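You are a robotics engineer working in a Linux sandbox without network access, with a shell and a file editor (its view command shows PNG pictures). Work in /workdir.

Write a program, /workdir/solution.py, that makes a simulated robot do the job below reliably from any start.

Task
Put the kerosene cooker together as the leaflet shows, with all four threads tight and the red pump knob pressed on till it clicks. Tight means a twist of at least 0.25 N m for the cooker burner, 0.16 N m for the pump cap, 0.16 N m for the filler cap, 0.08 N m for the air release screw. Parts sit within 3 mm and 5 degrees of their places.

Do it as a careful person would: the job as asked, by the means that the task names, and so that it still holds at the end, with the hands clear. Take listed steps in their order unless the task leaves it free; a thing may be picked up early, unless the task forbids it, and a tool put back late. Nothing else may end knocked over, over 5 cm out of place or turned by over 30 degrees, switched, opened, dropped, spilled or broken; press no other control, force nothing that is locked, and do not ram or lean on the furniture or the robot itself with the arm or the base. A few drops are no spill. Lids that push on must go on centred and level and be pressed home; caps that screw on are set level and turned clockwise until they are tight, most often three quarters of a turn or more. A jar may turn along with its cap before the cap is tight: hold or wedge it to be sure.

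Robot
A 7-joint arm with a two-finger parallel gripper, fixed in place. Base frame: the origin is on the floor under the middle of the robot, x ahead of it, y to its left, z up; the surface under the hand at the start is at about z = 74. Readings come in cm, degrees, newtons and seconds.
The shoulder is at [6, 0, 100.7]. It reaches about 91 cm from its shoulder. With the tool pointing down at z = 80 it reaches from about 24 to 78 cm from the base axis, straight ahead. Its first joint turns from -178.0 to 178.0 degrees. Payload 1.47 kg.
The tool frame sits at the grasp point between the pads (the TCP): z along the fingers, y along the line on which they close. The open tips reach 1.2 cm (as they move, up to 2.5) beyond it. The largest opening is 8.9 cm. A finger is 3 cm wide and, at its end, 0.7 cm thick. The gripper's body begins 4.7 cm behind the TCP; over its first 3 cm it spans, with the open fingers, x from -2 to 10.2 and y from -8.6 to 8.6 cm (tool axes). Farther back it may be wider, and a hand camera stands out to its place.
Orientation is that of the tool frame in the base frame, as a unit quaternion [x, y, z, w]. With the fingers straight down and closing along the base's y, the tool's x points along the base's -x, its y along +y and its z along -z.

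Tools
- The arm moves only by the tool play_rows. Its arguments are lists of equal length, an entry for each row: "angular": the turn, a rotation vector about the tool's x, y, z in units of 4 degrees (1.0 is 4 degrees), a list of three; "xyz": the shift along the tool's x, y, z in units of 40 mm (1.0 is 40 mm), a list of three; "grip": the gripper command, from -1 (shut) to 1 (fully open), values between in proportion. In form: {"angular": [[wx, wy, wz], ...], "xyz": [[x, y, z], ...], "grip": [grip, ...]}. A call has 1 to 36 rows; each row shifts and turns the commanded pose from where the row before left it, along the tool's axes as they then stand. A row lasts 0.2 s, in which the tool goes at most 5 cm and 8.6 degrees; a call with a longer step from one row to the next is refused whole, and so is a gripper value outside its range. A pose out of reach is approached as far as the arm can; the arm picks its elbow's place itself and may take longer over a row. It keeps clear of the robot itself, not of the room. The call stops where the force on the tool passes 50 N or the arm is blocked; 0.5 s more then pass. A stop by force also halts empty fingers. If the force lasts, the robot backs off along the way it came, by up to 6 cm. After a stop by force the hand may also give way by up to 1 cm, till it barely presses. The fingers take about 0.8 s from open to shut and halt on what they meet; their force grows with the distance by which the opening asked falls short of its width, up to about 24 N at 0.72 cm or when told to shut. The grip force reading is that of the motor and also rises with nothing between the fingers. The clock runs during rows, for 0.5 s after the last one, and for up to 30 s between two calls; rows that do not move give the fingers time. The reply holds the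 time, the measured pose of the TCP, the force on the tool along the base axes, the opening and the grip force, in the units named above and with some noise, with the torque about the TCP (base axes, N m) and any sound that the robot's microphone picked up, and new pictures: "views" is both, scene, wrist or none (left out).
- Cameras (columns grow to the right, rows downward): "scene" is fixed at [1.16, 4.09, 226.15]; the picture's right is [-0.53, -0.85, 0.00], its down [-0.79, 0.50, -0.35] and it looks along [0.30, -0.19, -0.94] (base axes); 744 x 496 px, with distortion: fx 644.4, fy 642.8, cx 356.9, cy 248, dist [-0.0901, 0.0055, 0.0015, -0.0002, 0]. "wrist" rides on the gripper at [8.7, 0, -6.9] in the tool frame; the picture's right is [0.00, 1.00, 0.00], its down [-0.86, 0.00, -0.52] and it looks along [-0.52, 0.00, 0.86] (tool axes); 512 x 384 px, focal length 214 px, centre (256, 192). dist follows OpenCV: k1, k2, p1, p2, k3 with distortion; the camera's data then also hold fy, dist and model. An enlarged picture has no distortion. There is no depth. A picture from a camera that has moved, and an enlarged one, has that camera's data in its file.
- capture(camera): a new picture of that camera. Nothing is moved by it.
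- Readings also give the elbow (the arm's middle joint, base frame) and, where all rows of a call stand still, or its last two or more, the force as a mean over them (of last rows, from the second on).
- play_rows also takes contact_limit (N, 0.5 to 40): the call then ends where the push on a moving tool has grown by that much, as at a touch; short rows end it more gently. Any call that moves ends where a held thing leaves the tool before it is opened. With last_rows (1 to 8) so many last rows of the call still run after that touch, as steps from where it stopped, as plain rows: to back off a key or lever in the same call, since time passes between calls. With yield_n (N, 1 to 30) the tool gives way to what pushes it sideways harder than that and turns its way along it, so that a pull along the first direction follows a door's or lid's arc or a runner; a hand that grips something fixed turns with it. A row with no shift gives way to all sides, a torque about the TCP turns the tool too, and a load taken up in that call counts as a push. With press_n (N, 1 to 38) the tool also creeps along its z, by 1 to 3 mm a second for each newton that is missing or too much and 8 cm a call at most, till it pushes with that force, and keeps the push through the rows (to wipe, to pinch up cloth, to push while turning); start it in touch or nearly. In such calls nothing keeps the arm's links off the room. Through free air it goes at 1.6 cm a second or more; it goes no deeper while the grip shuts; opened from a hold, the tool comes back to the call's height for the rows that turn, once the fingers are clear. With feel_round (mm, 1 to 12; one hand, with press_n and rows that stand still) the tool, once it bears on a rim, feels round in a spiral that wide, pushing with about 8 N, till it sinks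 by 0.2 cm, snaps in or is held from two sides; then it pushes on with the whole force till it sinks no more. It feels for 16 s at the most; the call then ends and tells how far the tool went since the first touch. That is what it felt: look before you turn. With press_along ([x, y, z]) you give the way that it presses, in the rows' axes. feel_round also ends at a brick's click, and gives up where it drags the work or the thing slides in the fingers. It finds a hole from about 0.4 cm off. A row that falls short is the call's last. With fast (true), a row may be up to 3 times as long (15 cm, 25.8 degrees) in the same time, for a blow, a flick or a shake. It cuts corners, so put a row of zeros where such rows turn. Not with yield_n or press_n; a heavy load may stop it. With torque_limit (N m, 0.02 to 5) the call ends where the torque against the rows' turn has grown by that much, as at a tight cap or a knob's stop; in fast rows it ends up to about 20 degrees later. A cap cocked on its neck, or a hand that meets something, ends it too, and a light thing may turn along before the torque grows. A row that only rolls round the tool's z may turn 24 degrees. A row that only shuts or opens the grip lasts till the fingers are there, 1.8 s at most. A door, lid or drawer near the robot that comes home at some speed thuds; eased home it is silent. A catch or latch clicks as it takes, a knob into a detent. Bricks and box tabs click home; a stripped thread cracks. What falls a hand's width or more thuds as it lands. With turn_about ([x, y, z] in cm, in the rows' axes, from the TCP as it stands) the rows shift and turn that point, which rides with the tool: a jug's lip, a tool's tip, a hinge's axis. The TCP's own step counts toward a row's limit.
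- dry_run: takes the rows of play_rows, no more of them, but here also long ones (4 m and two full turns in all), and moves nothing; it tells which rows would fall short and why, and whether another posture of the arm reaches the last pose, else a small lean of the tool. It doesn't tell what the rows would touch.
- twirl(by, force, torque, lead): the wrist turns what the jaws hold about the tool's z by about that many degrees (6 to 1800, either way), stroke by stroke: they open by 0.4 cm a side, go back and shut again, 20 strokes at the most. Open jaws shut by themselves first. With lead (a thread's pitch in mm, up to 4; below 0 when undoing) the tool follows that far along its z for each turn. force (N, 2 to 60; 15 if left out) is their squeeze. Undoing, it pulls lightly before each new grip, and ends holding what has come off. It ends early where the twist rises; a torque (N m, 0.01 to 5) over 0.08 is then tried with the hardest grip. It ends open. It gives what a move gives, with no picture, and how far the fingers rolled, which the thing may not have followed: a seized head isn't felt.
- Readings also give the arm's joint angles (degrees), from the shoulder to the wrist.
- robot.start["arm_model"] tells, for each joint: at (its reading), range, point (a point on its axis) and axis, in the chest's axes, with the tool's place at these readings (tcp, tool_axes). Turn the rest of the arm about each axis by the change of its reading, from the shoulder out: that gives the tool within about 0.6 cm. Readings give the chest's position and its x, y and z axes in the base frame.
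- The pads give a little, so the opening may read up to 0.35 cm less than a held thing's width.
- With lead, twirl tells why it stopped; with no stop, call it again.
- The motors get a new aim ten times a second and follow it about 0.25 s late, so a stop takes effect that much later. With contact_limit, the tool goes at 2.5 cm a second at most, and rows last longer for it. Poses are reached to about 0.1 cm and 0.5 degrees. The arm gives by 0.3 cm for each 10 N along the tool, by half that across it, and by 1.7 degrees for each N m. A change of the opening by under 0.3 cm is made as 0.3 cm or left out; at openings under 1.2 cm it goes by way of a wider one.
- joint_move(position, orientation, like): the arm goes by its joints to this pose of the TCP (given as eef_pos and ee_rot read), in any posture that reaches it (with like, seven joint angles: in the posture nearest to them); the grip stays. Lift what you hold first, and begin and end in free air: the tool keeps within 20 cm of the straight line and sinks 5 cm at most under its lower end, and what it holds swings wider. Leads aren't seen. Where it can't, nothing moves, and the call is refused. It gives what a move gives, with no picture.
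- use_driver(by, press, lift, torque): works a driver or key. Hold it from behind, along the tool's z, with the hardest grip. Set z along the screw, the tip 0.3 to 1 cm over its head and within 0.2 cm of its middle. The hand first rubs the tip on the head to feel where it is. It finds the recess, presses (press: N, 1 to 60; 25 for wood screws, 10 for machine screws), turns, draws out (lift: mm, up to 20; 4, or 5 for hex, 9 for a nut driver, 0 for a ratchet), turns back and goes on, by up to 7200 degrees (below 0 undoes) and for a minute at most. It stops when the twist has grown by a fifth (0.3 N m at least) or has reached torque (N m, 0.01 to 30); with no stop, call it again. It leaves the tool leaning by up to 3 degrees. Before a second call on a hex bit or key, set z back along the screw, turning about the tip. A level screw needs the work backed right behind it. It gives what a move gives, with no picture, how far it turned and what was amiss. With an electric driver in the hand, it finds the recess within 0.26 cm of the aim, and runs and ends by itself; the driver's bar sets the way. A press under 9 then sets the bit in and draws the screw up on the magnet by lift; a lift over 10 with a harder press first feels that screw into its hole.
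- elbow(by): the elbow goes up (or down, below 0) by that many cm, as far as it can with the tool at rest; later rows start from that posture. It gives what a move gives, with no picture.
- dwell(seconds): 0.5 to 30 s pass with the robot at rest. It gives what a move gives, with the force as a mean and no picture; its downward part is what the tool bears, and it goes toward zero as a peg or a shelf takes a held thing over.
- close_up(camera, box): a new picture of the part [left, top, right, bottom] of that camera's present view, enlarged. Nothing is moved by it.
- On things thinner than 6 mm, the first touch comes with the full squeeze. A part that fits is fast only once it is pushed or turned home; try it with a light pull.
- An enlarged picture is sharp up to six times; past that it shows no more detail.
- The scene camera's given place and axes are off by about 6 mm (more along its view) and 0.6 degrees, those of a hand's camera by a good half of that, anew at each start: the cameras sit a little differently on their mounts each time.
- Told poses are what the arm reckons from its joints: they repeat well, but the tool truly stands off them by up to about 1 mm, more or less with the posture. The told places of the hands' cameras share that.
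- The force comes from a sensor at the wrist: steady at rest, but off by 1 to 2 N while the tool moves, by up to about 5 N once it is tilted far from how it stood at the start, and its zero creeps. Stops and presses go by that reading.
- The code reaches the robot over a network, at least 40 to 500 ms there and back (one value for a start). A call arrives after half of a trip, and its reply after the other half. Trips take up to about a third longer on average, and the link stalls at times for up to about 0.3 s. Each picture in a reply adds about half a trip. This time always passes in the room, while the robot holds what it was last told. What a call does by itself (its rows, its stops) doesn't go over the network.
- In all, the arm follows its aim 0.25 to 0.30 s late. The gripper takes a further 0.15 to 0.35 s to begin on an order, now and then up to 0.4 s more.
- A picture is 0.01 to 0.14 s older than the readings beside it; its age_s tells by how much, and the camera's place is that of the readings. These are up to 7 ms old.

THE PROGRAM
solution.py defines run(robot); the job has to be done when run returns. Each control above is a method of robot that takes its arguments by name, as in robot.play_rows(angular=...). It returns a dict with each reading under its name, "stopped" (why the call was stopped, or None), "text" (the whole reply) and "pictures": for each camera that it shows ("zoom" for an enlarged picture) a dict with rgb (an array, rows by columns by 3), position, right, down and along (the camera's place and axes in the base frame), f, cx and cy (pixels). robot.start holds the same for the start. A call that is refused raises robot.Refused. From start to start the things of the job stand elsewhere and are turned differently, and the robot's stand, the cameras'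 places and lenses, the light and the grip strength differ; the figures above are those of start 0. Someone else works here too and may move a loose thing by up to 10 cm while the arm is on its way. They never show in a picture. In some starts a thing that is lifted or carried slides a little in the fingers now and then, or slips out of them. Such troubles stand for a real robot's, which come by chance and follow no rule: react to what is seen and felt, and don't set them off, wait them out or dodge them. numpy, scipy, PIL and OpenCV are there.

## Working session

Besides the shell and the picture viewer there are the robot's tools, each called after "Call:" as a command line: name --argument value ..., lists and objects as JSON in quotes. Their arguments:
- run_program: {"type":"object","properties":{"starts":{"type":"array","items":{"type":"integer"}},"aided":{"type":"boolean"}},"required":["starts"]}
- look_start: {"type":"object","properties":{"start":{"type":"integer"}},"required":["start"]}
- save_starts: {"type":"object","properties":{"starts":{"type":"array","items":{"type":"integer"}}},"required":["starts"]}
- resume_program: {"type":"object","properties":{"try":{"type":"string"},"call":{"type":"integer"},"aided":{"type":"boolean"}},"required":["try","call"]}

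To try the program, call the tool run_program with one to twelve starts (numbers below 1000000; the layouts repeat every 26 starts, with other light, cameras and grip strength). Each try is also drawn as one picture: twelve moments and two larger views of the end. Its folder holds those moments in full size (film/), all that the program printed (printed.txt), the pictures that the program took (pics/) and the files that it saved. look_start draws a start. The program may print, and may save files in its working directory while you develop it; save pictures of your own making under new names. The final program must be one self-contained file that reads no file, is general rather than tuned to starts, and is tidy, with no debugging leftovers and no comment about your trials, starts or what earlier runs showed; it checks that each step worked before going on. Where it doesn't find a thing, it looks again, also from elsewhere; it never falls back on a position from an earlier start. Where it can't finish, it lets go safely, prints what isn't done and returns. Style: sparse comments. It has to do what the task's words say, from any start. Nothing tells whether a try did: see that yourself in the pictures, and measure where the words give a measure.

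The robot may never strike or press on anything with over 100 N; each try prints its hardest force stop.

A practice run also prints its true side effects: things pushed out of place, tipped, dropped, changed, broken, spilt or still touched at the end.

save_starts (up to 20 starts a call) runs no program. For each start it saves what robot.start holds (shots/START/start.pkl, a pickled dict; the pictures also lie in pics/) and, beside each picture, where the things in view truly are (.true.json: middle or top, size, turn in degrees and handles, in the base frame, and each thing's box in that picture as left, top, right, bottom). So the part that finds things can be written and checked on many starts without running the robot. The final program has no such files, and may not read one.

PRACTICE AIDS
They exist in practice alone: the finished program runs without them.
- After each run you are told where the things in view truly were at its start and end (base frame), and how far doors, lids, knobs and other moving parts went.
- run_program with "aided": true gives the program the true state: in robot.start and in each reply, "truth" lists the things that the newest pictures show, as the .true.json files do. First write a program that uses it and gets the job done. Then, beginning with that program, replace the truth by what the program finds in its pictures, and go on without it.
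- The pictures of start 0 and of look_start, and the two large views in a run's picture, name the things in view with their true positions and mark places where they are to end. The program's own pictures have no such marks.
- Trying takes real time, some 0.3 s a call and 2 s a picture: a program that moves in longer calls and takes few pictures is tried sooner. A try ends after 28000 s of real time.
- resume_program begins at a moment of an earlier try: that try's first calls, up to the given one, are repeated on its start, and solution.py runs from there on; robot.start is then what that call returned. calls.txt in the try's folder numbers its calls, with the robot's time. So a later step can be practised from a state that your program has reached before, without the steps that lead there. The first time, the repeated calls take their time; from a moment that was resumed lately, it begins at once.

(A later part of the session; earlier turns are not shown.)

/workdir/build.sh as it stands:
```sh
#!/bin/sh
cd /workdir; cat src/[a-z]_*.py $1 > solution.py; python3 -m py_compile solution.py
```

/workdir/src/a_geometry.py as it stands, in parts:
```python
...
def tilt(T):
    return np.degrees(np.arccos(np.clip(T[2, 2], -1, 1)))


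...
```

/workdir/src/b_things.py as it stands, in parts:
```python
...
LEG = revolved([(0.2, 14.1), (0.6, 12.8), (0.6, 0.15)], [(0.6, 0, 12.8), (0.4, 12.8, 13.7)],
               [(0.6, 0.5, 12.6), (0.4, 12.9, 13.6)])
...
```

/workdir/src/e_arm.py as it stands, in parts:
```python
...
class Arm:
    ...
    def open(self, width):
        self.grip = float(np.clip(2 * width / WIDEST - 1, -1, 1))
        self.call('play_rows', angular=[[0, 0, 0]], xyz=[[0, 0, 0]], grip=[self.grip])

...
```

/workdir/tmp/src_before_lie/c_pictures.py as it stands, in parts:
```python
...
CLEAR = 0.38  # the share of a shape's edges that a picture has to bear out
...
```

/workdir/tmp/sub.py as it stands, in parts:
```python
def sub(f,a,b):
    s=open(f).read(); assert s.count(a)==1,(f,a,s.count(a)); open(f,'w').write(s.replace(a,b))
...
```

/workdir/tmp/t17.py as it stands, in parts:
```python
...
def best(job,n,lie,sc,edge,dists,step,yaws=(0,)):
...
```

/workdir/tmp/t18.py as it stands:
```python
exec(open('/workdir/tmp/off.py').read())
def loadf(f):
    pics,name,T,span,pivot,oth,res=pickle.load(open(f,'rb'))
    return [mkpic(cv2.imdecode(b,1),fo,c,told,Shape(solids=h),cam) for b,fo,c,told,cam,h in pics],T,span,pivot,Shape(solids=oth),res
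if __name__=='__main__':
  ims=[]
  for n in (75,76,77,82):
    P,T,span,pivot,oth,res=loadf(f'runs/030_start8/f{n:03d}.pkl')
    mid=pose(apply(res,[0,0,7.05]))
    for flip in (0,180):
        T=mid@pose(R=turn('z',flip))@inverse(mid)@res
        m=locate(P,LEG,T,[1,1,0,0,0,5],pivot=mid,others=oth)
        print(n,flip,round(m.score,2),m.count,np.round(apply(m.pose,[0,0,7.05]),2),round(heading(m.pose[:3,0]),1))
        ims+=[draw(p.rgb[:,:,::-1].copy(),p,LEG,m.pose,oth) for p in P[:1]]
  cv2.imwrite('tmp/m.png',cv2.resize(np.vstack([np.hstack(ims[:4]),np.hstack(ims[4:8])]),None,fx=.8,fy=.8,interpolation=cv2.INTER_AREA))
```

```bash
cd /workdir && sed -n 260,500p src/h_job.py; cat tmp/devlib.py; cat tmp/mkres.sh
```

```text
        tops = (self.best_tool(group, 0, self.scenery(part.name), 1.5)[1] for group in tools)
        top = next((G for G in tops if G is not None), None)
        if top is None:
            raise Trouble(f'the {part.name} is out of reach')
        arm.rise(4, 1.0)
        arm.open(0)
        self.travel(raised(top, 1.5))
        arm.settle(top)
        arm.sink_to(top[2, 3] - 0.6, 4)
        for force in (20, 30, 38):
            if re.search('heard:.*(snap|click)', arm.press(force)['text']):
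                arm.rise(1.5, 0.3)
                arm.open(part.grip.width + 1.2)
                self.where[part.name] = raised(T, -part.snap)
                return
        raise Trouble(f'the {part.name} did not click')

    def confirm(self, part):
        """Draws back, and looks whether the part sits in its place."""
        self.arm.rise(6)
        match = self.sight_part(part, 0.7)
        if match.score < CLEAR or np.hypot(*match.x[:2]) > 0.4:
            raise Lost(part.name)

    # ---- moving parts on the table

    def frame(self):
        """The legs and the pan support as they will stand."""
        return sum((SHAPES[name].at(self.where['body'] @ PART[name].seat) for name in (*LEGS, 'pan support')), Shape())

    def flip_room(self, lie, T, scenery):
        """The room that the hand has to turn up a part that lies at T; its foot has to point away from the arm."""
        poses = [raised(G, h) for G in lie.flip_poses(T)[::4] for h in (0.5, 5)]
        _, distance, _, yaw, _ = self.arm.polar(poses[0])
        if distance < 40 or abs(yaw) > 12 or min(map(self.arm.slack, poses)) < 1:
            return -np.inf
        return self.room(poses, hand_balls(lie.lever.width + 1.6), scenery).min()

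    def free_spot(self, part):
        """A place near the part with room to take it up again, or to turn it up if it lies."""
        arm, here, scenery, spots = self.arm, self.where[part.name], self.scenery(part.name) + self.frame(), []
        lie, balls = part.lie(here), part.balls()[:, :3]
        for bearing, distance in itertools.product(range(-141, 142, 3), range(45, 64, 3)):
            T = standing(*arm.from_polar(bearing, distance, 0, 0, 0)[:2, 3], bearing - 90)
            edge = self.from_edge(T)
            if edge > 3.5:
                if lie:
                    room, T = self.flip_room(lie, T @ lie.rest, scenery), T @ lie.rest
                else:
                    room = self.gaps([T @ part.grip.tool(90, 0)], part.grip.width + 1.6, scenery)[0]
                room = min(3, room, scenery.distance(apply(T, balls)).min() - 1)
                spots.append((room + min(edge, 9) / 6 - apart(T, here) / 100, T))
        if not spots:
            raise Trouble('there is no free place on the table')
        return max(spots, key=lambda spot: spot[0])[1]

    def set_down(self, spot):
        arm, put = self.arm, spot @ inverse(self.load[1])
        arm.edge_to(raised(put, 0.8))
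        arm.sink_to(put[2, 3] - 0.6, 3)
        self.still_held()
        self.release(spot)
        arm.rise(6, 1.0)

    def lay(self, spot):
        """Takes the held part to that place on the table."""
        self.travel(raised(spot @ inverse(self.load[1]), 5))
        self.in_hand()
        self.set_down(spot)

    def shift(self, part):
        """Carries a part to a free place. One that lies the wrong way round is turned half way only."""
        here, spot = self.where[part.name], self.free_spot(part)
        lie, askew = part.lie(here), wrap(heading(here[:3, 0]) - self.arm.polar(here)[0] + 90)
        grip, symmetry = (lie.carry, 360) if lie else (part.grip, part.symmetry)
        if lie and abs(askew) > 135:
            spot = spot @ inverse(lie.rest) @ pose(R=turn('z', 90 * np.sign(askew))) @ lie.rest
        self.pick(part, grip, self.plan(part, grip, spot, symmetry))
        if not lie:
            spot = self.plan_put(part, inverse(self.grasp), grip.width, spot, symmetry)[1] @ self.grasp
        self.lay(spot)

    def make_room(self):
        """Moves the parts that the legs and the pan support would hem in."""
        for part in map(PART.get, ('air screw', 'filler cap', 'pump cap', 'knob')):
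            here = self.where[part.name]
            grip = part.lie(here).carry if part.lie(here) else part.grip
            if self.frame().distance(here[:3, 3] + 15 * UP) < 12:
                takes = [here @ grip.tool(yaw, lean) for yaw in grip.sides or range(0, 360, 15) for lean in (0, 8, 15)]
                if self.best_tool(takes, grip.width + 1.6, self.frame(), 7)[0] < 1.5:
                    self.shift(part)

    def turn_up(self, part, lie):
        """Takes a lying part with the hand leant one way, and sets it down with the hand leant the other."""
        for least in (2, 0):
            if self.flip_room(lie, self.where[part.name], self.scenery(part.name)) < least:
                self.shift(part)
        take = lie.flip_poses(self.where[part.name])[0]
        self.travel(self.arm.from_polar(*self.arm.polar(raised(take, 9))[:4], 0))
        self.pick(part, lie.lever, take)
        poses = lie.flip_poses(self.where[part.name])
        stop = self.arm.follow([raised(G, 4) for G in poses[1:]])
        self.still_held()
        if stop:
            raise Trouble(f'the {part.name} could not be turned up ({stop})')
        if part.height > 8:
            self.in_hand()
        end = poses[-1] @ inverse(poses[0]) @ self.where[part.name]
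        self.set_down(end)
        if tilt(end) > 45:
            self.make_out(part)
        else:
            self.where[part.name] = standing(end[0, 3], end[1, 3], heading(end[:3, 0]))

    # ---- when something is amiss

    def stands_at(self, part, T, carrier):
        """Goes and looks whether the part stands there."""
        self.peer(T, max(24, T[2, 3] - TABLE + part.height + 10))
        match = self.sight(part.shape, T, [0.6, 0.6, 0, 0, 0, 90 if part.shape is AIR_SCREW else 0], part.name)
        if match.score > CLEAR + 0.07:
            self.where[part.name], self.carrier[part.name] = pose(T[:3, 3], match.pose[:3, :3]), carrier
        return part.name in self.carrier

    def make_out(self, part):
        """Looks from two sides at how a part stands or lies on the table; gives whether it is there."""
        half, pictures, fits = part.height / 2 * UP, [], []
        middle = apply(self.where[part.name], half)
        spot = standing(middle[0], middle[1], self.arm.polar(pose(middle))[0] - 90)
        for aside in (-10, 10):
            self.peer(spot, 23, aside)
            pictures.append(self.arm.look(middle, 2 + max(part.radius, part.height / 2)))
        for looks in ANY_LOOKS[part.name]:
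            T = spot @ pose(apply(looks.rest, half) * [-1, -1, 0]) @ looks.rest
            fits.append(locate([p for p in pictures if p], looks.shape, T, [2, 2, 0, 0, 0, looks.spin],
                               pivot=spot, others=self.scenery(part.name)))
        best = max(fits, key=lambda match: match.score)
        self.where[part.name] = self.right_way_round(best) if best.shape is LEG and tilt(best.pose) > 45 else best.pose
        return best.score > CLEAR

    def right_way_round(self, leg):
        """The pose of a lying leg, whose two ends differ only from close by."""
        middle = pose(apply(leg.pose, 7 * UP))
        self.peer(middle, 18)
        pictures = leg.pictures + [p for z in (0.7, 13.4) if (p := self.arm.look(apply(leg.pose, z * UP), 2.2))]
        fits = [locate(pictures, LEG_ENDS, leg.pose @ way, [0.8, 0.8, 0, 0, 0, 5], pivot=middle, others=leg.others)
                for way in (np.eye(4), pose(14 * UP, turn('y', 180)))]
        return max(fits, key=lambda match: match.score).pose

    def find_again(self, name):
        """Looks for a thing in its place on the body, then in its stand, then on the table."""
        self.carrier.pop(name, None)
        if name in PART:
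            seat = raised(self.where['body'] @ PART[name].seat, PART[name].loose)
            if apart(self.where[name], seat) < 6 and self.stands_at(PART[name], seat, 'body'):
                return
        for stand, stock in STOCK.items():
            if name in stock:
                self.seek([stand])
                if self.stands_at(PART[name], self.where[stand] @ stock[name], stand):
                    return
        last, barred = self.where[name], Shape()
        for _ in range(3):
            self.seek([name], ANY_LOOKS, barred)
            if len(ANY_LOOKS[name]) == 1 or self.make_out(PART[name]):
                return
            barred += disc(1.5)[0].at(standing(*apply(self.where[name], PART[name].height / 2 * UP)[:2]))
            self.where[name] = last
        raise Lost(name)

    def recover(self, trouble):
        """Draws back, and looks for what was missed."""
        self.arm.rise(np.clip(TABLE + 30 - self.arm.pose[2, 3], 0.1, 8), 1.0)
        try:
            self.still_held()
        except Lost as lost:
            trouble = lost
        if isinstance(trouble, Lost):
            self.find_again(trouble.name)

    def withdraw(self):
        """Puts back what is still held, and takes the open hand clear."""
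        with contextlib.suppress(Trouble, self.arm.robot.Refused):
            self.recover(None)
            if self.load:
                self.lay(self.where[self.load[0].name])
        if not self.load:
            self.arm.open(WIDEST)
        self.arm.rise(np.clip(TABLE + 32 - self.arm.pose[2, 3], 0.1, 15))

    # ---- the steps

    def fit(self, part):
        if self.load and self.grip is not part.grip:
            self.lay(self.where[self.load[0].name])
        if not self.load and self.carrier.get(part.name) != 'body':
            self.draw_near()
            if part.name == LEGS[0]:
                self.make_room()
            for _ in range(3):
                if lie := part.lie(self.where[part.name]):
                    self.turn_up(part, lie)
            self.pick(part, part.grip, self.plan(part, part.grip, self.where['body'] @ part.seat, part.symmetry))
        if self.load:
            self.put_on(part)
        if part.thread:
            self.tighten(part)
        if part.snap:
            self.press_home(part)
        self.confirm(part)

    def do(self, part):
        trouble = None
        for _ in range(8):
            try:
                if trouble:
                    self.recover(trouble)
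                return self.fit(part)
            except Trouble as new:
                print(f'{part.name}: {new}')
                trouble = new
        raise trouble


def run(robot):
    job, left = Job(Arm(robot)), list(PARTS)
    try:
        job.prepare()
        while left:
            job.do(left[0])
            left.pop(0)
        print('The cooker is put together.')
    except Exception as trouble:
        print(f'Stopped: {trouble}. Not fitted: {", ".join(part.name for part in left)}.')
    job.withdraw()

# ======== dev only
import pickle, os, time, traceback
LOG=open('log.txt','w'); COUNT=[0]; NCALL=[0]
def fmt(x): return np.round(x,2).tolist() if isinstance(x,np.ndarray) else round(float(x),2) if isinstance(x,(float,np.floating)) else x
def log(*a): print(*[fmt(x) for x in a],file=LOG,flush=True)
class Counted:
    def __init__(s,r): s.r=r; s.start=r.start; s.Refused=r.Refused
    def __getattr__(s,n):
        def f(**k):
            NCALL[0]+=1
            return getattr(s.r,n)(**k)
        return f
_init=Arm.__init__
def init(self,robot): _init(self,Counted(robot))
Arm.__init__=init
_call=Arm.call
SKIP=('clock','eef_pos','ee_rot','wrist_force','moment','opening','finger_force','joint angles','elbow','chest position','chest axes',"joints allow a turn about the tool's z of",'mean force')
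def call(self,name,**k):
    r=_call(self,name,**k)
    extra=[l[:46] if l.startswith('stopped in row') and 'as much as was asked' in l else l for l in r['text'].split('\n') if l.split(':')[0] not in SKIP]
    log('    .',NCALL[0],f"{r['clock']}s",name.replace('play_',''),len(k.get('xyz',[])) or '',{a:b for a,b in k.items() if a not in('xyz','angular','grip','position','orientation','like','seconds','press_along')} or '',r['eef_pos'],'F',r.get('mean force',r['wrist_force']),'M',r['moment'],'o',r['opening'],r['finger_force'],['q']+[round(x) for x in r['joint angles']] if len(k.get('xyz',[]))>8 and len(k)==3 or name in('joint_move','elbow') else '',extra or '')
    return r
Arm.call=call
_locate=locate
def locate(pictures,shape,T,span,pivot=None,others=Shape(),**k):
    m=_locate(pictures,shape,T,span,pivot=pivot,others=others,**k); COUNT[0]+=1
    name=[k for k,v in {**SHAPES,**{a:b[0] for a,b in MARKS.items()},'spigot':SPIGOT,**{k+'@':v[-1].shape for k,v in FALLEN.items()}}.items() if v is shape] or ['?']
    log('  fit',COUNT[0],name[0],'score',m.score,'n',m.count,'x',m.x[m.span>0],'at',m.pose[:3,3],*(['tilt',round(tilt(m.pose))] if tilt(m.pose)>20 else []))
    for j,p in enumerate(pictures[:4]):
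        im=p.rgb[:,:,::-1].copy()
        for u in p.project(apply(m.pose,p.outline(shape,m.pose,others)[:,:3])): cv2.circle(im,tuple(np.round(u).astype(int)),1,(255,255,0),-1)
        cv2.imwrite(f'f{COUNT[0]:03d}_{j}_{name[0].replace(" ","")}.jpg',im)
    pickle.dump(([(cv2.imencode('.png',p.rgb)[1],p.f,p.centre,p.told,p.camera,p.hand.solids) for p in pictures],name[0],T,span,pivot,others.solids,m.pose),open(f'f{COUNT[0]:03d}.pkl','wb'))
    return m
def save(job,tag):
    a={k:v for k,v in job.arm.__dict__.items() if k not in('robot','state')}; j={k:v for k,v in job.__dict__.items() if k!='arm'}
    j['grip']=None; j['load']=j['load'] and (j['load'][0].name,j['load'][1]); a['lens']=dict(a['lens'])
    pickle.dump((a,j,NCALL[0]),open(f's{NCALL[0]:04d}.pkl','wb')); log('## saved',tag,NCALL[0])
def restore(robot,path):
    a,j,NCALL[0]=pickle.load(open(path,'rb')); arm=Arm.__new__(Arm); arm.__dict__.update(a); arm.robot=Counted(robot); arm.state=robot.start
    job=Job(arm); job.__dict__.update(j); job.load=job.load and (PART[job.load[0]],job.load[1]); job.grip=job.load and job.load[0].grip; return job
def logged(cls,name,show=lambda a,r:''):
    f=getattr(cls,name)
    def g(self,*a,**k):
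        t=time.process_time(); r=f(self,*a,**k); log('--',name,*[getattr(x,'name',x) for x in a if isinstance(x,(Part,str,list))],show(self,r),f'{time.process_time()-t:.1f}cpu'); return r
    setattr(cls,name,g)
logged(Scene,'plan',lambda s,r:fmt(np.round(s.arm.polar(r))))
logged(Scene,'calibrate',lambda s,r:(fmt(s.arm.mount),fmt(s.where['body'][:2,3]),fmt(heading(s.where['body'][:3,0]))))
_note0=Scene.note
def note0(self,survey,names,*a):
    t=time.process_time(); r=_note0(self,survey,names,*a)
    log('-- note',NCALL[0],'missing',r,{k:fmt(np.round(self.where[k][:2,3],1))+[round(heading(self.where[k][:3,0])),round(tilt(self.where[k]))] for k in names if k not in r},f'{time.process_time()-t:.0f}cpu'); return r
Scene.note=note0

logged(Job,'viewpoint',lambda s,r:fmt(np.round(s.arm.polar(r),1)))
_note=Scene.note
def note(self,survey,names,*a):
    w=dict(self.where); c=dict(self.carrier); r=_note(self,survey,names,*a)
    pickle.dump(([(cv2.imencode('.jpg',p.rgb,[cv2.IMWRITE_JPEG_QUALITY,98])[1],p.f,p.centre,p.told,p.camera,p.hand.solids) for p,_ in survey.views],survey.table,names,w,c,dict(self.where)),open(f'n{NCALL[0]:04d}_{len(names)}.pkl','wb')); return r
Scene.note=note
_do=Job.do
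def do(self,part):
    log('==',part.name)
    try: _do(self,part)
    except Exception: log(traceback.format_exc()); raise
    save(self,'done '+part.name)
Job.do=do
_prep=Job.prepare
def prep(self):
    try: _prep(self)
    except Exception: log(traceback.format_exc()); raise
    save(self,'prepared')
logged(Job,'free_spot',lambda s,r:fmt(np.round(r[:2,3],1)))
logged(Job,'tighten',lambda s,r:{k:round(v) for k,v in s.turned.items() if v})
Job.prepare=prep
_rec=Job.recover
def rec(self,trouble): log('!! TROUBLE' if trouble else '== END',trouble); save(self,'trouble'); _rec(self,trouble)
Job.recover=rec
_run=run
def run(robot):
    try: _run(robot)
    except Exception: log(traceback.format_exc()); print(traceback.format_exc()[-300:])
    log('cpu',time.process_time())
#!/bin/sh
# mkres.sh state.pkl 'python lines using job'
cd /workdir; cat tmp/devlib.py > tmp/dev_cur.py; cat >> tmp/dev_cur.py <<EOT

def body(job):
$2
def run(robot):
    job=restore(robot,'/workdir/$1')
    try: body(job)
    except Exception: log(traceback.format_exc()); print(traceback.format_exc()[-300:])
    job.withdraw()
EOT
./build.sh tmp/dev_cur.py
```

```bash
cd /workdir && cat tmp/t19.py | head -40; cat tmp/sub.py; cat tmp/audit.py | head -80; grep -n "fit\|TROUBLE\|note" runs/032_start8/log.txt | head -40
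```

```text
exec(open('/workdir/tmp/t18.py').read().split('if __name')[0])
E1=Shape([circle(.6,12.8),circle(.4,12.8),circle(.6,.05),circle(.2,14.1)],LEG.solids,[(0.4,12.9,13.6),(0.6,12.2,12.7),(0.6,0.1,0.6)])
E2=Shape([circle(.6,12.8),circle(.6,.05)],LEG.solids,[(0.4,12.9,13.6),(.3,13.75,14)])
E3=Shape([circle(.6,12.8),circle(.6,.05),circle(.2,14.1)],LEG.solids,[(0.4,12.9,13.6)])
for n in (75,76,77,81,82,94):
    P,T,span,pivot,oth,res=loadf(f'runs/030_start8/f{n:03d}.pkl')
    if n==94: res=standing(30.7,27.3,-41)@FALLEN['leg 1'][1].rest
    mid=pose(apply(res,[0,0,7.05]))
    for E in (E1,E2,E3):
        out=[]
        for flip in (0,180):
            T=mid@pose(R=turn('z',flip))@inverse(mid)@res
            m=locate(P,E,T,[.7,.7,0,0,0,5],pivot=mid,others=oth)
            out+=[round(m.score,2),m.count,np.round(apply(m.pose,[0,0,7.05])[:2],2).tolist()]
        print(n,*out)
def sub(f,a,b):
    s=open(f).read(); assert s.count(a)==1,(f,a,s.count(a)); open(f,'w').write(s.replace(a,b))
def cut(f,a,b,new):
    s=open(f).read(); assert s.count(a)==1,(f,a,s.count(a)); i=s.index(a); j=s.index(b,i+1); open(f,'w').write(s[:i]+new+s[j:])
GEO,B,C,D,A,F,G,H=[f'/workdir/src/{n}.py' for n in 'a_geometry b_things c_pictures d_survey e_arm f_parts g_scene h_job'.split()]
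L='/workdir/tmp/devlib.py'
"""forces, contacts, thread totals"""
import re,sys,ast
for f in sys.argv[1:]:
    part=None; out=[]; th={}
    for l in open(f+'/log.txt'):
        if l.startswith('== '): part=l[3:].strip()
        m=re.match(r'    \. (\d+) ([\d.]+)s (\w+) (\d*) ?(\{.*?\})? ?(\[.*?\]) F (\[.*?\]) M (\[.*?\]) o ([-\d.]+)',l)
        if m:
            F=ast.literal_eval(m[7]); M=ast.literal_eval(m[8]); n=sum(x*x for x in F)**.5
            opt=m[5] or ''
            if 'torque_limit' in opt:
                s=re.search(r'stopped in row (\d+)',l); th.setdefault(part,[0,0,0])[0]+=15*int(s[1] if s else m[4])
            if part in th and abs(M[2])>abs(th[part][1]): th[part][1]=M[2]; th[part][2]=ast.literal_eval(m[6])[2]
            if n>9 and 'press_n' not in opt and not(part=='knob'): out.append(f'{part}#{m[1]}:{n:.0f}N')
            if 'out of reach' in l and m[3]!='elbow': out.append(f'{part}#{m[1]}:short')
            if 'feel_round' in l: out.append(f'{part}#{m[1]}:feel')
            h=re.search(r"heard: [^']*",l)
            if h: out.append(f'{part}#{m[1]}:{h[0]}')
        if l.startswith('!!'): out.append('!!'+l[11:].strip()[:28])
    print(f[5:],th); print('    ',' '.join(out[:24]))
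1:!! TROUBLE the leg 1 is not where it was
7:  fit 1 leg 1 score 0.14 n 102 x [0.66, 0.27] at [41.97, 8.93, 75.2]
12:-- note 637 missing [] {'holder': [62.1, 23.3, 94, 0]} 19cpu
16:  fit 2 leg 1 score 0.04 n 93 x [0.24, 0.1] at [62.95, 15.4, 74.6]
21:-- note 657 missing [] {'leg 1': [50.5, 12.0, 0, 0]} 13cpu
27:  fit 3 leg 1 score 0.62 n 234 x [-0.04, -0.03] at [50.43, 11.99, 74.0]
28:  fit 4 leg 1 score 0.41 n 113 x [2.48, -0.86, 164.66] at [43.23, 9.38, 74.6] tilt 90
35:  fit 5 leg 1 score 0.69 n 116 x [0.01, -0.01] at [50.44, 11.98, 74.0]
38:  fit 6 leg 1 score 0.68 n 116 x [-0.03, 0.02] at [50.41, 11.99, 74.0]
52:  fit 7 leg 1 score 0.43 n 116 x [0.03] at [41.31, 8.71, 83.66]
53:  fit 8 leg 1 score 0.62 n 116 x [0.03, -0.12, -0.16] at [41.33, 8.72, 83.54]
54:  fit 9 leg 1 score 0.59 n 116 x [-0.07, 0.03, -0.18, -0.43] at [41.32, 8.72, 83.49]
55:  fit 10 socket 1 score 0.74 n 55 x [-0.17, -0.03] at [41.14, 8.63, 74.0]
66:  fit 11 leg 1 score 0.69 n 89 x [0.03, 0.01] at [41.17, 8.63, 75.2]
74:  fit 12 leg 1 score 0.05 n 116 x [1.11, -0.91] at [46.11, 14.09, 74.0]
75:!! TROUBLE the leg 4 is not where it was
82:-- note 719 missing [] {'holder': [62.1, 23.3, 94, 0]} 16cpu
86:  fit 13 leg 1 score 0.06 n 94 x [0.42, 0.24] at [61.92, 31.5, 74.6]
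91:-- note 739 missing [] {'leg 4': [57.0, -3.4, -178, 90]} 11cpu
97:  fit 14 leg 1 score 0.07 n 233 x [-1.83, 1.94] at [58.53, 5.6, 74.0]
98:  fit 15 leg 1 score 0.39 n 143 x [1.25, 0.17, 87.64] at [56.78, 9.44, 74.6] tilt 90
102:  fit 16 ? score 0.15 n 123 x [-0.1, 0.03, -0.76] at [56.77, 9.47, 74.6] tilt 90
103:  fit 17 ? score 0.11 n 78 x [-0.15, -0.29, -1.47] at [56.87, -4.85, 74.6] tilt 90
110:  fit 18 leg 1 score 0.39 n 58 x [0.03, 0.16, 1.7] at [56.59, 9.63, 74.6] tilt 90
112:!! TROUBLE something is in the way (stopped in row 5: the force on the tool changed by as much as was asked)
121:  fit 19 leg 1 score 0.46 n 37 x [-0.02, -0.72, -0.99] at [56.69, 8.91, 74.6] tilt 90
123:!! TROUBLE something is in the way (stopped in row 6: the force on the tool changed by as much as was asked)
132:  fit 20 leg 1 score 0.59 n 32 x [0.07, -1.21, 0.29] at [56.72, 7.69, 74.6] tilt 90
134:!! TROUBLE something is in the way (stopped in row 5: the force on the tool changed by as much as was asked)
143:  fit 21 leg 1 score 0.09 n 43 x [-0.94, 1.04, 0.48] at [55.73, 8.73, 74.6] tilt 90
144:!! TROUBLE the leg 4 is not where it was
151:-- note 794 missing [] {'holder': [62.1, 23.3, 94, 0]} 16cpu
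155:  fit 22 leg 1 score 0.06 n 94 x [0.38, 0.21] at [61.87, 31.47, 74.6]
160:-- note 814 missing [] {'leg 4': [56.9, -3.4, -179, 90]} 11cpu
166:  fit 23 leg 1 score 0.09 n 233 x [-1.38, 1.88] at [58.5, 5.14, 74.0]
167:  fit 24 leg 1 score 0.39 n 143 x [1.24, 0.17, 87.58] at [56.78, 9.45, 74.6] tilt 90
171:  fit 25 ? score 0.15 n 114 x [-0.11, 0.02, -0.93] at [56.79, 9.47, 74.6] tilt 90
172:  fit 26 ? score 0.06 n 114 x [-0.13, -0.21, -3.23] at [56.67, -4.76, 74.6] tilt 90
179:  fit 27 leg 1 score 0.42 n 58 x [0.01, 0.24, 1.71] at [56.59, 9.71, 74.6] tilt 90
181:!! TROUBLE something is in the way (stopped in row 5: the force on the tool changed by as much as was asked)
```

```bash
cd /workdir && ./build.sh && timeout 500 python3 tmp/t19.py 2>&1 | tail -20; grep -n "fit 7[5-9]\|fit 8[0-9]\|fit 9[0-9]" runs/030_start8/log.txt
```

```text
75 0.28 176 [31.43, 7.58] 0.35 176 [31.24, 7.59]
75 0.19 89 [31.36, 7.64] 0.29 89 [31.11, 7.53]
75 0.25 129 [31.5, 7.62] 0.32 131 [31.09, 7.51]
76 0.28 67 [31.76, 7.53] 0.33 98 [31.0, 7.52]
76 0.27 36 [31.12, 7.7] 0.37 47 [30.99, 7.5]
76 0.21 52 [31.82, 7.57] 0.38 67 [30.99, 7.5]
77 0.28 62 [31.43, 7.86] 0.43 98 [31.0, 7.53]
77 0.29 32 [31.14, 7.93] 0.46 47 [30.98, 7.53]
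77 0.23 46 [31.67, 8.11] 0.42 67 [30.99, 7.52]
81 0.27 84 [35.7, 33.25] 0.3 79 [36.0, 33.13]
81 0.27 42 [35.95, 33.05] 0.29 42 [35.31, 33.08]
81 0.27 63 [35.75, 33.22] 0.25 62 [35.79, 33.3]
82 0.47 29 [34.97, 32.63] 0.29 59 [36.0, 33.38]
82 0.27 14 [35.2, 32.21] 0.29 28 [35.78, 33.37]
82 0.22 13 [35.08, 32.32] 0.26 48 [35.7, 33.4]
94 0.38 40 [30.77, 27.57] 0.49 76 [30.72, 27.35]
94 0.28 30 [30.83, 27.98] 0.55 33 [30.78, 27.3]
94 0.28 30 [30.93, 27.88] 0.52 53 [30.75, 27.33]
437:  fit 75 leg 1 score 0.46 n 229 x [-0.07, 0.29, 97.68] at [28.7, 14.08, 74.6] tilt 90
445:  fit 76 leg 1 score 0.5 n 101 x [-0.17, 0.27, -0.29] at [28.56, 14.37, 74.6] tilt 90
448:  fit 77 leg 1 score 0.45 n 97 x [-0.08, 0.01, 0.33] at [28.45, 14.36, 74.6] tilt 90
454:  fit 78 leg 1 score 0.36 n 82 x [0.0] at [40.75, 38.68, 79.76] tilt 90
455:  fit 79 leg 1 score 0.36 n 89 x [0.01, -0.08, 0.25] at [40.75, 38.69, 79.64] tilt 90
456:  fit 80 leg 1 score 0.35 n 89 x [-0.02, 0.01, -0.12, 0.45] at [40.73, 38.67, 79.58] tilt 90
466:  fit 81 leg 1 score 0.44 n 112 x [-0.35, -0.1, 1.42] at [40.32, 38.66, 74.6] tilt 90
469:  fit 82 leg 1 score 0.51 n 84 x [-0.1, -0.27, -1.65] at [40.37, 38.26, 74.6] tilt 90
479:  fit 83 leg 1 score 0.38 n 75 x [0.01] at [36.16, 33.47, 77.9]
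480:  fit 84 leg 1 score 0.51 n 57 x [0.05, 0.63, 1.73] at [35.98, 33.32, 78.56]
481:  fit 85 leg 1 score 0.23 n 52 x [0.62, 0.05, 0.56, 6.23] at [35.99, 33.34, 78.62]
489:  fit 86 leg 1 score 0.4 n 76 x [0.04] at [40.73, 38.82, 79.85] tilt 92
490:  fit 87 leg 1 score 0.39 n 77 x [0.05, -0.18, 0.59] at [40.72, 38.82, 79.59] tilt 91
491:  fit 88 leg 1 score 0.31 n 78 x [-0.11, 0.05, -0.4, -1.94] at [40.67, 38.76, 79.71] tilt 94
501:  fit 89 leg 1 score 0.43 n 114 x [0.04, 0.03, 0.12] at [40.4, 38.3, 74.6] tilt 90
504:  fit 90 leg 1 score 0.49 n 86 x [0.03, 0.06, 0.14] at [40.41, 38.37, 74.6] tilt 90
512:  fit 91 leg 1 score 0.37 n 78 x [0.01] at [36.08, 33.63, 77.91]
513:  fit 92 leg 1 score 0.52 n 55 x [0.01, 0.66, 1.99] at [35.9, 33.43, 78.62]
514:  fit 93 leg 1 score 0.34 n 45 x [0.56, -0.02, 1.19, 1.19] at [36.36, 33.91, 79.12]
523:  fit 94 leg 1 score 0.38 n 116 x [-1.25, -1.22] at [34.88, 32.39, 74.0]
526:  fit 95 leg 1 score 0.37 n 116 x [-0.25, -0.14] at [34.63, 32.25, 74.0]
```

```bash
cd /workdir && python3 - <<'E'
exec(open('tmp/sub.py').read())
sub(H,"""        self.where[part.name] = self.right_way_round(best) if best.shape is LEG and tilt(best.pose) > 45 else best.pose
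        return best.score > CLEAR

    def right_way_round(self, leg):
        \"\"\"The pose of a lying leg, whose two ends differ only from close by.\"\"\"
""","""        ends = self.right_way_round(best) if best.shape is LEG and tilt(best.pose) > 45 else best
        self.where[part.name] = ends.pose
        return best.score > CLEAR and ends.score > 0.25

    def right_way_round(self, leg):
        \"\"\"The fit of a lying leg's two ends, which differ only from close by.\"\"\"
""")
sub(H,"return max(fits, key=lambda match: match.score).pose\n\n    def find_again","return max(fits, key=lambda match: match.score)\n\n    def find_again")
E
./build.sh tmp/devlib.py
```

```text
(no output)
```

Call:
run_program --starts '[124,125,126,127,128,129,130,140]'

```text
start 124: the program ran to its end; ended at 1409 s after 791 calls; force stops 0; side effects: none; picture: runs/033_start124/film.png
truly, at the start (base frame, cm): kerosene cooker body middle [52.8, 35.2, 80.1], turned 42.0 degrees; spirit cup middle [43.4, 49.6, 74.7], turned -24.0 degrees; inner burner cap middle [33.5, 39.1, 75.2], turned -159.0 degrees; outer burner cap middle [27.1, 33.4, 75.6], turned 67.0 degrees; wind ring middle [24.3, 43.5, 75.3], turned 135.0 degrees; cooker leg middle [20.0, 63.9, 81.6], turned -20.0 degrees; cooker leg middle [25.0, 62.1, 81.6], turned -20.0 degrees; cooker leg middle [30.0, 60.2, 81.6], turned -20.0 degrees; cooker leg middle [35.0, 58.4, 81.6], turned -20.0 degrees; pan support middle [75.3, 22.0, 75.0], turned -106.0 degrees; pump plunger middle [61.0, 11.1, 79.5], turned -19.0 degrees; cooker burner middle [9.0, 53.4, 76.9], turned -7.0 degrees; pump cap middle [87.1, 9.0, 74.7], turned -135.0 degrees; pump knob middle [78.0, -1.8, 75.0], turned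 42.0 degrees; filler cap middle [62.1, 1.0, 74.8], turned 136.0 degrees; air release screw middle [70.7, 5.8, 74.7], turned 130.0 degrees
truly, at the end (base frame, cm): kerosene cooker body middle [50.2, 33.2, 80.1], turned 43.0 degrees; spirit cup middle [45.3, 28.6, 79.9], turned -86.0 degrees; outer burner cap middle [45.3, 28.6, 85.7], turned 50.0 degrees; wind ring middle [45.3, 28.6, 85.1], turned 119.0 degrees; cooker leg middle [45.7, 39.3, 82.2], turned -62.0 degrees; cooker leg middle [55.9, 28.2, 82.2], turned -62.0 degrees; cooker leg middle [34.7, 29.0, 82.2], turned -47.0 degrees; cooker leg middle [44.9, 18.0, 82.2], turned -62.0 degrees; pan support middle [45.3, 28.7, 89.0], turned -47.0 degrees; pump plunger middle [53.8, 44.8, 84.9], turned 11.0 degrees; cooker burner middle [45.3, 28.7, 82.4], turned -72.0 degrees; pump cap middle [53.8, 44.8, 86.0], turned -86.0 degrees; pump knob middle [53.8, 44.8, 89.7], turned 83.0 degrees; filler cap middle [58.2, 40.1, 85.9], turned 111.0 degrees; air release screw middle [62.4, 35.5, 86.5], turned -62.0 degrees; leaflet middle [68.5, 65.9, 87.3], turned -44.0 degrees
filler cap: the filler cap is not where it was
The cooker is put together.

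start 125: the program ran to its end; ended at 1415 s after 809 calls; force stops 0; side effects: none; picture: runs/033_start125/film.png
truly, at the start (base frame, cm): kerosene cooker body middle [57.3, 8.9, 80.1], turned 3.0 degrees; spirit cup middle [52.1, 51.8, 74.7], turned -175.0 degrees; inner burner cap middle [72.1, 52.2, 75.2], turned -140.0 degrees; outer burner cap middle [40.5, 55.0, 75.6], turned 108.0 degrees; wind ring middle [51.0, 36.3, 75.3], turned -140.0 degrees; cooker leg middle [62.2, 43.9, 81.6], turned -83.0 degrees; cooker leg middle [62.8, 38.7, 81.6], turned -83.0 degrees; cooker leg middle [63.5, 33.3, 81.6], turned -83.0 degrees; cooker leg middle [64.1, 28.1, 81.6], turned -83.0 degrees; pan support middle [63.3, -14.1, 75.0], turned -86.0 degrees; pump plunger middle [44.1, -19.9, 79.5], turned -116.0 degrees; cooker burner middle [52.1, 24.9, 76.9], turned 172.0 degrees; pump cap middle [54.8, -37.8, 74.7], turned 138.0 degrees; pump knob middle [47.6, -5.2, 75.0], turned -107.0 degrees; filler cap middle [66.3, -26.8, 74.8], turned -98.0 degrees; air release screw middle [40.7, -35.2, 74.7], turned 156.0 degrees
truly, at the end (base frame, cm): kerosene cooker body middle [57.3, 8.8, 80.1], turned 3.0 degrees; spirit cup middle [50.6, 8.5, 79.9], turned 157.0 degrees; outer burner cap middle [50.6, 8.5, 85.7], turned 66.0 degrees; wind ring middle [50.6, 8.5, 85.1], turned -167.0 degrees; cooker leg middle [57.6, 16.4, 82.2], turned -102.0 degrees; cooker leg middle [58.4, 1.4, 82.2], turned -117.0 degrees; cooker leg middle [42.6, 15.5, 82.2], turned -102.0 degrees; cooker leg middle [43.5, 0.6, 82.2], turned -102.0 degrees; pan support middle [50.6, 8.5, 89.0], turned -87.0 degrees; pump plunger middle [67.4, 15.4, 84.9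], turned -73.0 degrees; cooker burner middle [50.5, 8.5, 82.4], turned 131.0 degrees; pump cap middle [67.4, 15.4, 86.0], turned -151.0 degrees; pump knob middle [67.4, 15.4, 89.7], turned -90.0 degrees; filler cap middle [67.7, 9.0, 85.9], turned 17.0 degrees; air release screw middle [68.1, 2.8, 86.5], turned -87.0 degrees; leaflet middle [88.6, 16.2, 87.3], turned -81.0 degrees
inner cap: the inner cap is not where it was
inner cap: the inner cap is not where it was
inner cap: the inner cap is not where it was
The cooker is put together.

start 126: the program ran to its end; ended at 1492 s after 788 calls; force stops 0; side effects: none; picture: runs/033_start126/film.png
truly, at the start (base frame, cm): kerosene cooker body middle [61.1, 7.7, 80.1], turned -92.0 degrees; spirit cup middle [65.1, 33.9, 74.7], turned -72.0 degrees; inner burner cap middle [60.7, 43.6, 75.2], turned 144.0 degrees; outer burner cap middle [44.0, 12.2, 75.6], turned 8.0 degrees; wind ring middle [40.4, 38.4, 75.3], turned 141.0 degrees; cooker leg middle [53.5, 47.2, 81.6], turned -88.0 degrees; cooker leg middle [53.7, 41.9, 81.6], turned -88.0 degrees; cooker leg middle [53.9, 36.5, 81.6], turned -88.0 degrees; cooker leg middle [54.1, 31.2, 81.6], turned -88.0 degrees; pan support middle [70.5, -23.1, 75.0], turned 130.0 degrees; pump plunger middle [39.6, -2.2, 79.5], turned -69.0 degrees; cooker burner middle [43.5, 51.1, 76.9], turned -109.0 degrees; pump cap middle [44.8, -24.8, 74.7], turned -168.0 degrees; pump knob middle [38.5, 6.5, 75.0], turned 22.0 degrees; filler cap middle [54.3, -13.1, 74.8], turned 124.0 degrees; air release screw middle [34.8, -22.9, 74.7], turned 163.0 degrees
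truly, at the end (base frame, cm): kerosene cooker body middle [61.1, 7.7, 80.1], turned -92.0 degrees; spirit cup middle [61.3, 14.5, 79.9], turned -90.0 degrees; outer burner cap middle [61.4, 14.5, 85.7], turned 5.0 degrees; wind ring middle [61.4, 14.4, 85.1], turned 109.0 degrees; cooker leg middle [68.5, 6.6, 82.2], turned -122.0 degrees; cooker leg middle [53.5, 7.2, 82.2], turned -122.0 degrees; cooker leg middle [69.1, 21.6, 82.2], turned -108.0 degrees; cooker leg middle [54.1, 22.2, 82.2], turned -94.0 degrees; pan support middle [61.4, 14.5, 89.0], turned 178.0 degrees; pump plunger middle [66.6, -3.0, 84.9], turned -62.0 degrees; cooker burner middle [61.3, 14.4, 82.4], turned -19.0 degrees; pump cap middle [66.7, -3.0, 86.0], turned -135.0 degrees; pump knob middle [66.6, -3.0, 89.7], turned 5.0 degrees; filler cap middle [60.3, -2.7, 85.9], turned -173.0 degrees; air release screw middle [54.1, -2.5, 86.5], turned -87.0 degrees; leaflet middle [84.2, 23.5, 87.3], turned -86.0 degrees
burner: the burner is not where it was
The cooker is put together.

start 127: the program ran to its end; ended at 1179 s after 664 calls; force stops 0; side effects: none; picture: runs/033_start127/film.png
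truly, at the start (base frame, cm): kerosene cooker body middle [39.7, 40.2, 80.1], turned 45.0 degrees; spirit cup middle [21.8, 27.7, 74.7], turned -139.0 degrees; inner burner cap middle [6.1, 60.0, 75.2], turned -165.0 degrees; outer burner cap middle [9.7, 42.1, 75.6], turned 56.0 degrees; wind ring middle [13.2, 31.6, 75.3], turned -136.0 degrees; cooker leg middle [15.3, 64.8, 81.6], turned -8.0 degrees; cooker leg middle [20.6, 64.1, 81.6], turned -8.0 degrees; cooker leg middle [25.9, 63.4, 81.6], turned -8.0 degrees; cooker leg middle [31.2, 62.7, 81.6], turned -8.0 degrees; pan support middle [66.9, 21.6, 75.0], turned 44.0 degrees; pump plunger middle [43.4, 11.1, 79.5], turned -45.0 degrees; cooker burner middle [16.9, 48.4, 76.9], turned -81.0 degrees; pump cap middle [49.6, 30.3, 74.7], turned -42.0 degrees; pump knob middle [39.5, 17.1, 75.0], turned 34.0 degrees; filler cap middle [53.7, 7.0, 74.8], turned -83.0 degrees; air release screw middle [70.9, 8.9, 74.7], turned -145.0 degrees
truly, at the end (base frame, cm): kerosene cooker body middle [39.6, 40.2, 80.1], turned 45.0 degrees; spirit cup middle [34.9, 35.4, 79.9], turned -153.0 degrees; outer burner cap middle [34.8, 35.4, 85.7], turned 11.0 degrees; wind ring middle [35.0, 35.4, 85.1], turned -165.0 degrees; cooker leg middle [34.8, 46.0, 82.2], turned -29.0 degrees; cooker leg middle [45.5, 35.5, 82.2], turned -45.0 degrees; cooker leg middle [24.3, 35.3, 82.2], turned -15.0 degrees; cooker leg middle [35.0, 24.8, 82.2], turned -30.0 degrees; pan support middle [34.9, 35.5, 89.0], turned 45.0 degrees; cooker burner middle [34.9, 35.4, 82.4], turned -125.0 degrees; pump cap middle [42.7, 51.9, 86.0], turned 26.0 degrees; pump knob middle [42.7, 51.9, 89.7], turned 125.0 degrees; filler cap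 middle [47.3, 47.4, 85.9], turned 29.0 degrees; air release screw middle [51.7, 43.0, 86.5], turned -41.0 degrees; leaflet middle [57.8, 62.7, 87.3], turned -45.0 degrees; wooden leg holder middle [23.3, 63.8, 75.8], turned -8.0 degrees
The cooker is put together.

start 128: the program ran to its end; ended at 1340 s after 767 calls; force stops 0; side effects: none; picture: runs/033_start128/film.png
truly, at the start (base frame, cm): kerosene cooker body middle [55.8, 34.6, 80.1], turned 147.0 degrees; spirit cup middle [20.8, 38.4, 74.7], turned -152.0 degrees; inner burner cap middle [19.0, 77.0, 75.2], turned 67.0 degrees; outer burner cap middle [37.6, 60.0, 75.6], turned -28.0 degrees; wind ring middle [31.8, 65.6, 75.3], turned -81.0 degrees; cooker leg middle [20.5, 63.7, 81.6], turned -61.0 degrees; cooker leg middle [23.2, 59.1, 81.6], turned -61.0 degrees; cooker leg middle [25.8, 54.4, 81.6], turned -61.0 degrees; cooker leg middle [28.4, 49.7, 81.6], turned -61.0 degrees; pan support middle [81.1, 12.7, 75.0], turned 171.0 degrees; pump plunger middle [54.5, 4.5, 79.5], turned -27.0 degrees; cooker burner middle [8.2, 53.2, 76.9], turned 141.0 degrees; pump cap middle [34.7, 26.6, 74.7], turned -59.0 degrees; pump knob middle [41.8, 18.1, 75.0], turned -7.0 degrees; filler cap middle [67.2, 1.9, 74.8], turned -79.0 degrees; air release screw middle [62.4, -3.1, 74.7], turned 95.0 degrees
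truly, at the end (base frame, cm): kerosene cooker body middle [55.7, 34.5, 80.1], turned 147.0 degrees; spirit cup middle [61.5, 30.8, 79.9], turned 160.0 degrees; outer burner cap middle [61.5, 30.8, 85.7], turned -60.0 degrees; wind ring middle [61.4, 30.8, 85.1], turned -128.0 degrees; cooker leg middle [51.0, 28.6, 82.2], turned -108.0 degrees; cooker leg middle [59.2, 41.2, 82.2], turned -103.0 degrees; cooker leg middle [63.6, 20.4, 82.2], turned -123.0 degrees; pan support middle [61.4, 30.8, 89.0], turned -123.0 degrees; cooker burner middle [61.4, 30.8, 82.4], turned 60.0 degrees; pump cap middle [43.7, 35.1, 86.0], turned -14.0 degrees; pump knob middle [43.7, 35.1, 89.7], turned 5.0 degrees; filler cap middle [47.2, 40.5, 85.9], turned -29.0 degrees; air release screw middle [50.6, 45.7, 86.5], turned -42.0 degrees; wooden leg holder middle [24.5, 56.7, 75.8], turned -61.0 degrees; leaflet middle [71.7, 59.0, 87.3], turned -50.0 degrees; wooden plunger holder middle [54.5, 4.5, 76.0], turned -27.0 degrees
The cooker is put together.

start 129: the program ran to its end; ended at 790 s after 363 calls; force stops 0; side effects: none; picture: runs/033_start129/film.png
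truly, at the start (base frame, cm): kerosene cooker body middle [31.5, 38.3, 80.1], turned 42.0 degrees; spirit cup middle [-2.7, 60.2, 74.7], turned 173.0 degrees; inner burner cap middle [8.4, 60.7, 75.2], turned 120.0 degrees; outer burner cap middle [20.7, 77.0, 75.6], turned -103.0 degrees; wind ring middle [33.2, 64.4, 75.3], turned -19.0 degrees; cooker leg middle [7.8, 70.7, 81.6], turned -45.0 degrees; cooker leg middle [11.5, 67.0, 81.6], turned -45.0 degrees; cooker leg middle [15.3, 63.1, 81.6], turned -45.0 degrees; cooker leg middle [19.1, 59.4, 81.6], turned -45.0 degrees; pan support middle [67.3, 17.8, 75.0], turned 14.0 degrees; pump plunger middle [43.6, 17.4, 79.5], turned -45.0 degrees; cooker burner middle [16.7, 49.7, 76.9], turned -116.0 degrees; pump cap middle [48.1, 11.0, 74.7], turned 134.0 degrees; pump knob middle [48.2, 33.6, 75.0], turned -152.0 degrees; filler cap middle [57.7, -0.8, 74.8], turned 10.0 degrees; air release screw middle [37.6, 22.0, 74.7], turned 71.0 degrees
truly, at the end (base frame, cm): kerosene cooker body middle [31.5, 38.3, 80.1], turned 42.0 degrees; spirit cup middle [26.5, 33.8, 79.9], turned 125.0 degrees; outer burner cap middle [26.5, 33.8, 85.7], turned -121.0 degrees; wind ring middle [26.4, 33.8, 85.1], turned -21.0 degrees; cooker leg middle [7.8, 70.7, 81.6], turned -45.0 degrees; cooker leg middle [11.5, 67.0, 81.6], turned -45.0 degrees; cooker leg middle [15.3, 63.1, 81.6], turned -45.0 degrees; cooker leg middle [29.5, 46.5, 75.3], turned -130.0 degrees; pan support middle [67.3, 17.8, 75.0], turned 14.0 degrees; pump plunger middle [43.6, 17.4, 79.5], turned -45.0 degrees; cooker burner middle [26.4, 33.8, 82.4], turned 180.0 degrees; pump cap middle [48.1, 11.0, 74.7], turned 134.0 degrees; pump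 knob middle [48.2, 33.6, 75.0], turned -152.0 degrees; filler cap middle [57.7, -0.8, 74.8], turned 10.0 degrees; air release screw middle [37.6, 22.0, 74.7], turned 71.0 degrees; wooden leg holder middle [13.4, 65.1, 75.8], turned -45.0 degrees
inner cap: the inner cap is not where it was
leg 1: the leg 1 is not where it was
leg 1: stopped on the way (stopped in row 3: the force on the tool changed by as much as was asked)
leg 1: stopped on the way (stopped in row 4: the force on the tool changed by as much as was asked)
leg 1: stopped on the way (stopped in row 4: the force on the tool changed by as much as was asked)
leg 1: stopped on the way (stopped in row 4: the force on the tool changed by as much as was asked)
leg 1: stopped on the way (stopped in row 4: the force on the tool changed by as much as was asked)
leg 1: stopped on the way (stopped in row 4: the force on the tool changed by as much as was asked)
leg 1: stopped on the way (stopped in row 4: the force on the tool changed by as much as was asked)
Stopped: stopped on the way (stopped in row 4: the force on the tool changed by as much as was asked). Not fitted: leg 1, leg 2, leg 3, leg 4, pan support, air screw, filler cap, plunger, pump cap, knob.

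start 130: the program ran to its end; ended at 1377 s after 744 calls; force stops 0; side effects: none; picture: runs/033_start130/film.png
truly, at the start (base frame, cm): kerosene cooker body middle [40.1, -34.7, 80.1], turned -46.0 degrees; spirit cup middle [58.6, -2.3, 74.7], turned 133.0 degrees; inner burner cap middle [56.5, 9.6, 75.2], turned 145.0 degrees; outer burner cap middle [88.5, -1.8, 75.6], turned 103.0 degrees; wind ring middle [76.3, 13.3, 75.3], turned 55.0 degrees; cooker leg middle [72.6, -3.7, 81.6], turned -116.0 degrees; cooker leg middle [70.3, -8.5, 81.6], turned -116.0 degrees; cooker leg middle [67.9, -13.3, 81.6], turned -116.0 degrees; cooker leg middle [65.6, -18.1, 81.6], turned -116.0 degrees; pan support middle [28.5, -66.9, 75.0], turned 156.0 degrees; pump plunger middle [15.8, -34.3, 79.5], turned -151.0 degrees; cooker burner middle [45.8, -17.9, 76.9], turned 29.0 degrees; pump cap middle [23.7, -41.8, 74.7], turned 23.0 degrees; pump knob middle [17.6, -50.4, 75.0], turned -27.0 degrees; filler cap middle [29.4, -18.5, 74.8], turned -126.0 degrees; air release screw middle [10.3, -50.8, 74.7], turned 44.0 degrees
truly, at the end (base frame, cm): kerosene cooker body middle [40.1, -34.7, 80.1], turned -46.0 degrees; spirit cup middle [35.5, -29.8, 79.9], turned 86.0 degrees; outer burner cap middle [35.5, -29.8, 85.7], turned 73.0 degrees; wind ring middle [35.5, -29.8, 85.1], turned -6.0 degrees; cooker leg middle [46.0, -30.0, 82.2], turned -151.0 degrees; cooker leg middle [35.2, -40.4, 82.2], turned -166.0 degrees; cooker leg middle [35.6, -19.2, 82.2], turned -136.0 degrees; cooker leg middle [24.8, -29.6, 82.2], turned -166.0 degrees; pan support middle [35.4, -29.8, 89.0], turned -136.0 degrees; cooker burner middle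 [35.4, -29.8, 82.4], turned -6.0 degrees; pump cap middle [51.7, -38.1, 86.0], turned 41.0 degrees; pump knob middle [51.6, -38.1, 89.7], turned 2.0 degrees; filler cap middle [47.0, -42.5, 85.9], turned -59.0 degrees; air release screw middle [42.6, -46.8, 86.5], turned -133.0 degrees; leaflet middle [64.0, -51.8, 87.3], turned -140.0 degrees; wooden leg holder middle [69.1, -10.9, 75.8], turned -116.0 degrees
The cooker is put together.

start 140: the program ran to its end; ended at 1538 s after 770 calls; force stops 0; side effects: none; picture: runs/033_start140/film.png
truly, at the start (base frame, cm): kerosene cooker body middle [42.0, 43.9, 80.1], turned -42.0 degrees; spirit cup middle [21.3, 53.6, 74.7], turned 133.0 degrees; inner burner cap middle [3.6, 53.6, 75.2], turned 56.0 degrees; outer burner cap middle [11.9, 46.9, 75.6], turned 18.0 degrees; wind ring middle [29.8, 31.3, 75.3], turned -48.0 degrees; cooker leg middle [4.4, 71.3, 81.6], turned -38.0 degrees; cooker leg middle [8.5, 68.1, 81.6], turned -38.0 degrees; cooker leg middle [12.8, 64.7, 81.6], turned -38.0 degrees; cooker leg middle [16.9, 61.4, 81.6], turned -38.0 degrees; pan support middle [68.8, 22.0, 75.0], turned 26.0 degrees; pump plunger middle [49.9, 14.5, 79.5], turned -79.0 degrees; cooker burner middle [23.1, 69.7, 76.9], turned -164.0 degrees; pump cap middle [55.0, 4.1, 74.7], turned 140.0 degrees; pump knob middle [34.1, 12.1, 75.0], turned 7.0 degrees; filler cap middle [34.5, 21.6, 74.8], turned 53.0 degrees; air release screw middle [40.0, 16.0, 74.7], turned 128.0 degrees
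truly, at the end (base frame, cm): kerosene cooker body middle [41.9, 43.9, 80.1], turned -42.0 degrees; spirit cup middle [36.9, 48.4, 79.9], turned 106.0 degrees; outer burner cap middle [36.9, 48.5, 85.7], turned -9.0 degrees; wind ring middle [36.9, 48.4, 85.1], turned -44.0 degrees; cooker leg middle [47.5, 49.0, 82.2], turned -87.0 degrees; cooker leg middle [37.5, 37.8, 82.2], turned -72.0 degrees; cooker leg middle [36.3, 59.0, 82.2], turned -57.0 degrees; cooker leg middle [26.3, 47.7, 82.2], turned -57.0 degrees; pan support middle [36.9, 48.4, 89.0], turned 48.0 degrees; pump plunger middle [53.7, 41.4, 84.9], turned -72.0 degrees; cooker burner middle [36.9, 48.4, 82.4], turned 166.0 degrees; pump cap middle [53.7, 41.5, 86.0], turned -164.0 degrees; pump knob middle [53.7, 41.4, 89.7], turned 26.0 degrees; filler cap middle [49.5, 36.7, 85.9], turned 78.0 degrees; air release screw middle [45.4, 32.0, 86.5], turned -57.0 degrees; leaflet middle [53.5, 67.8, 87.3], turned -45.0 degrees
burner: the body is not where it was
burner: the body is not where it was
The cooker is put together.
```

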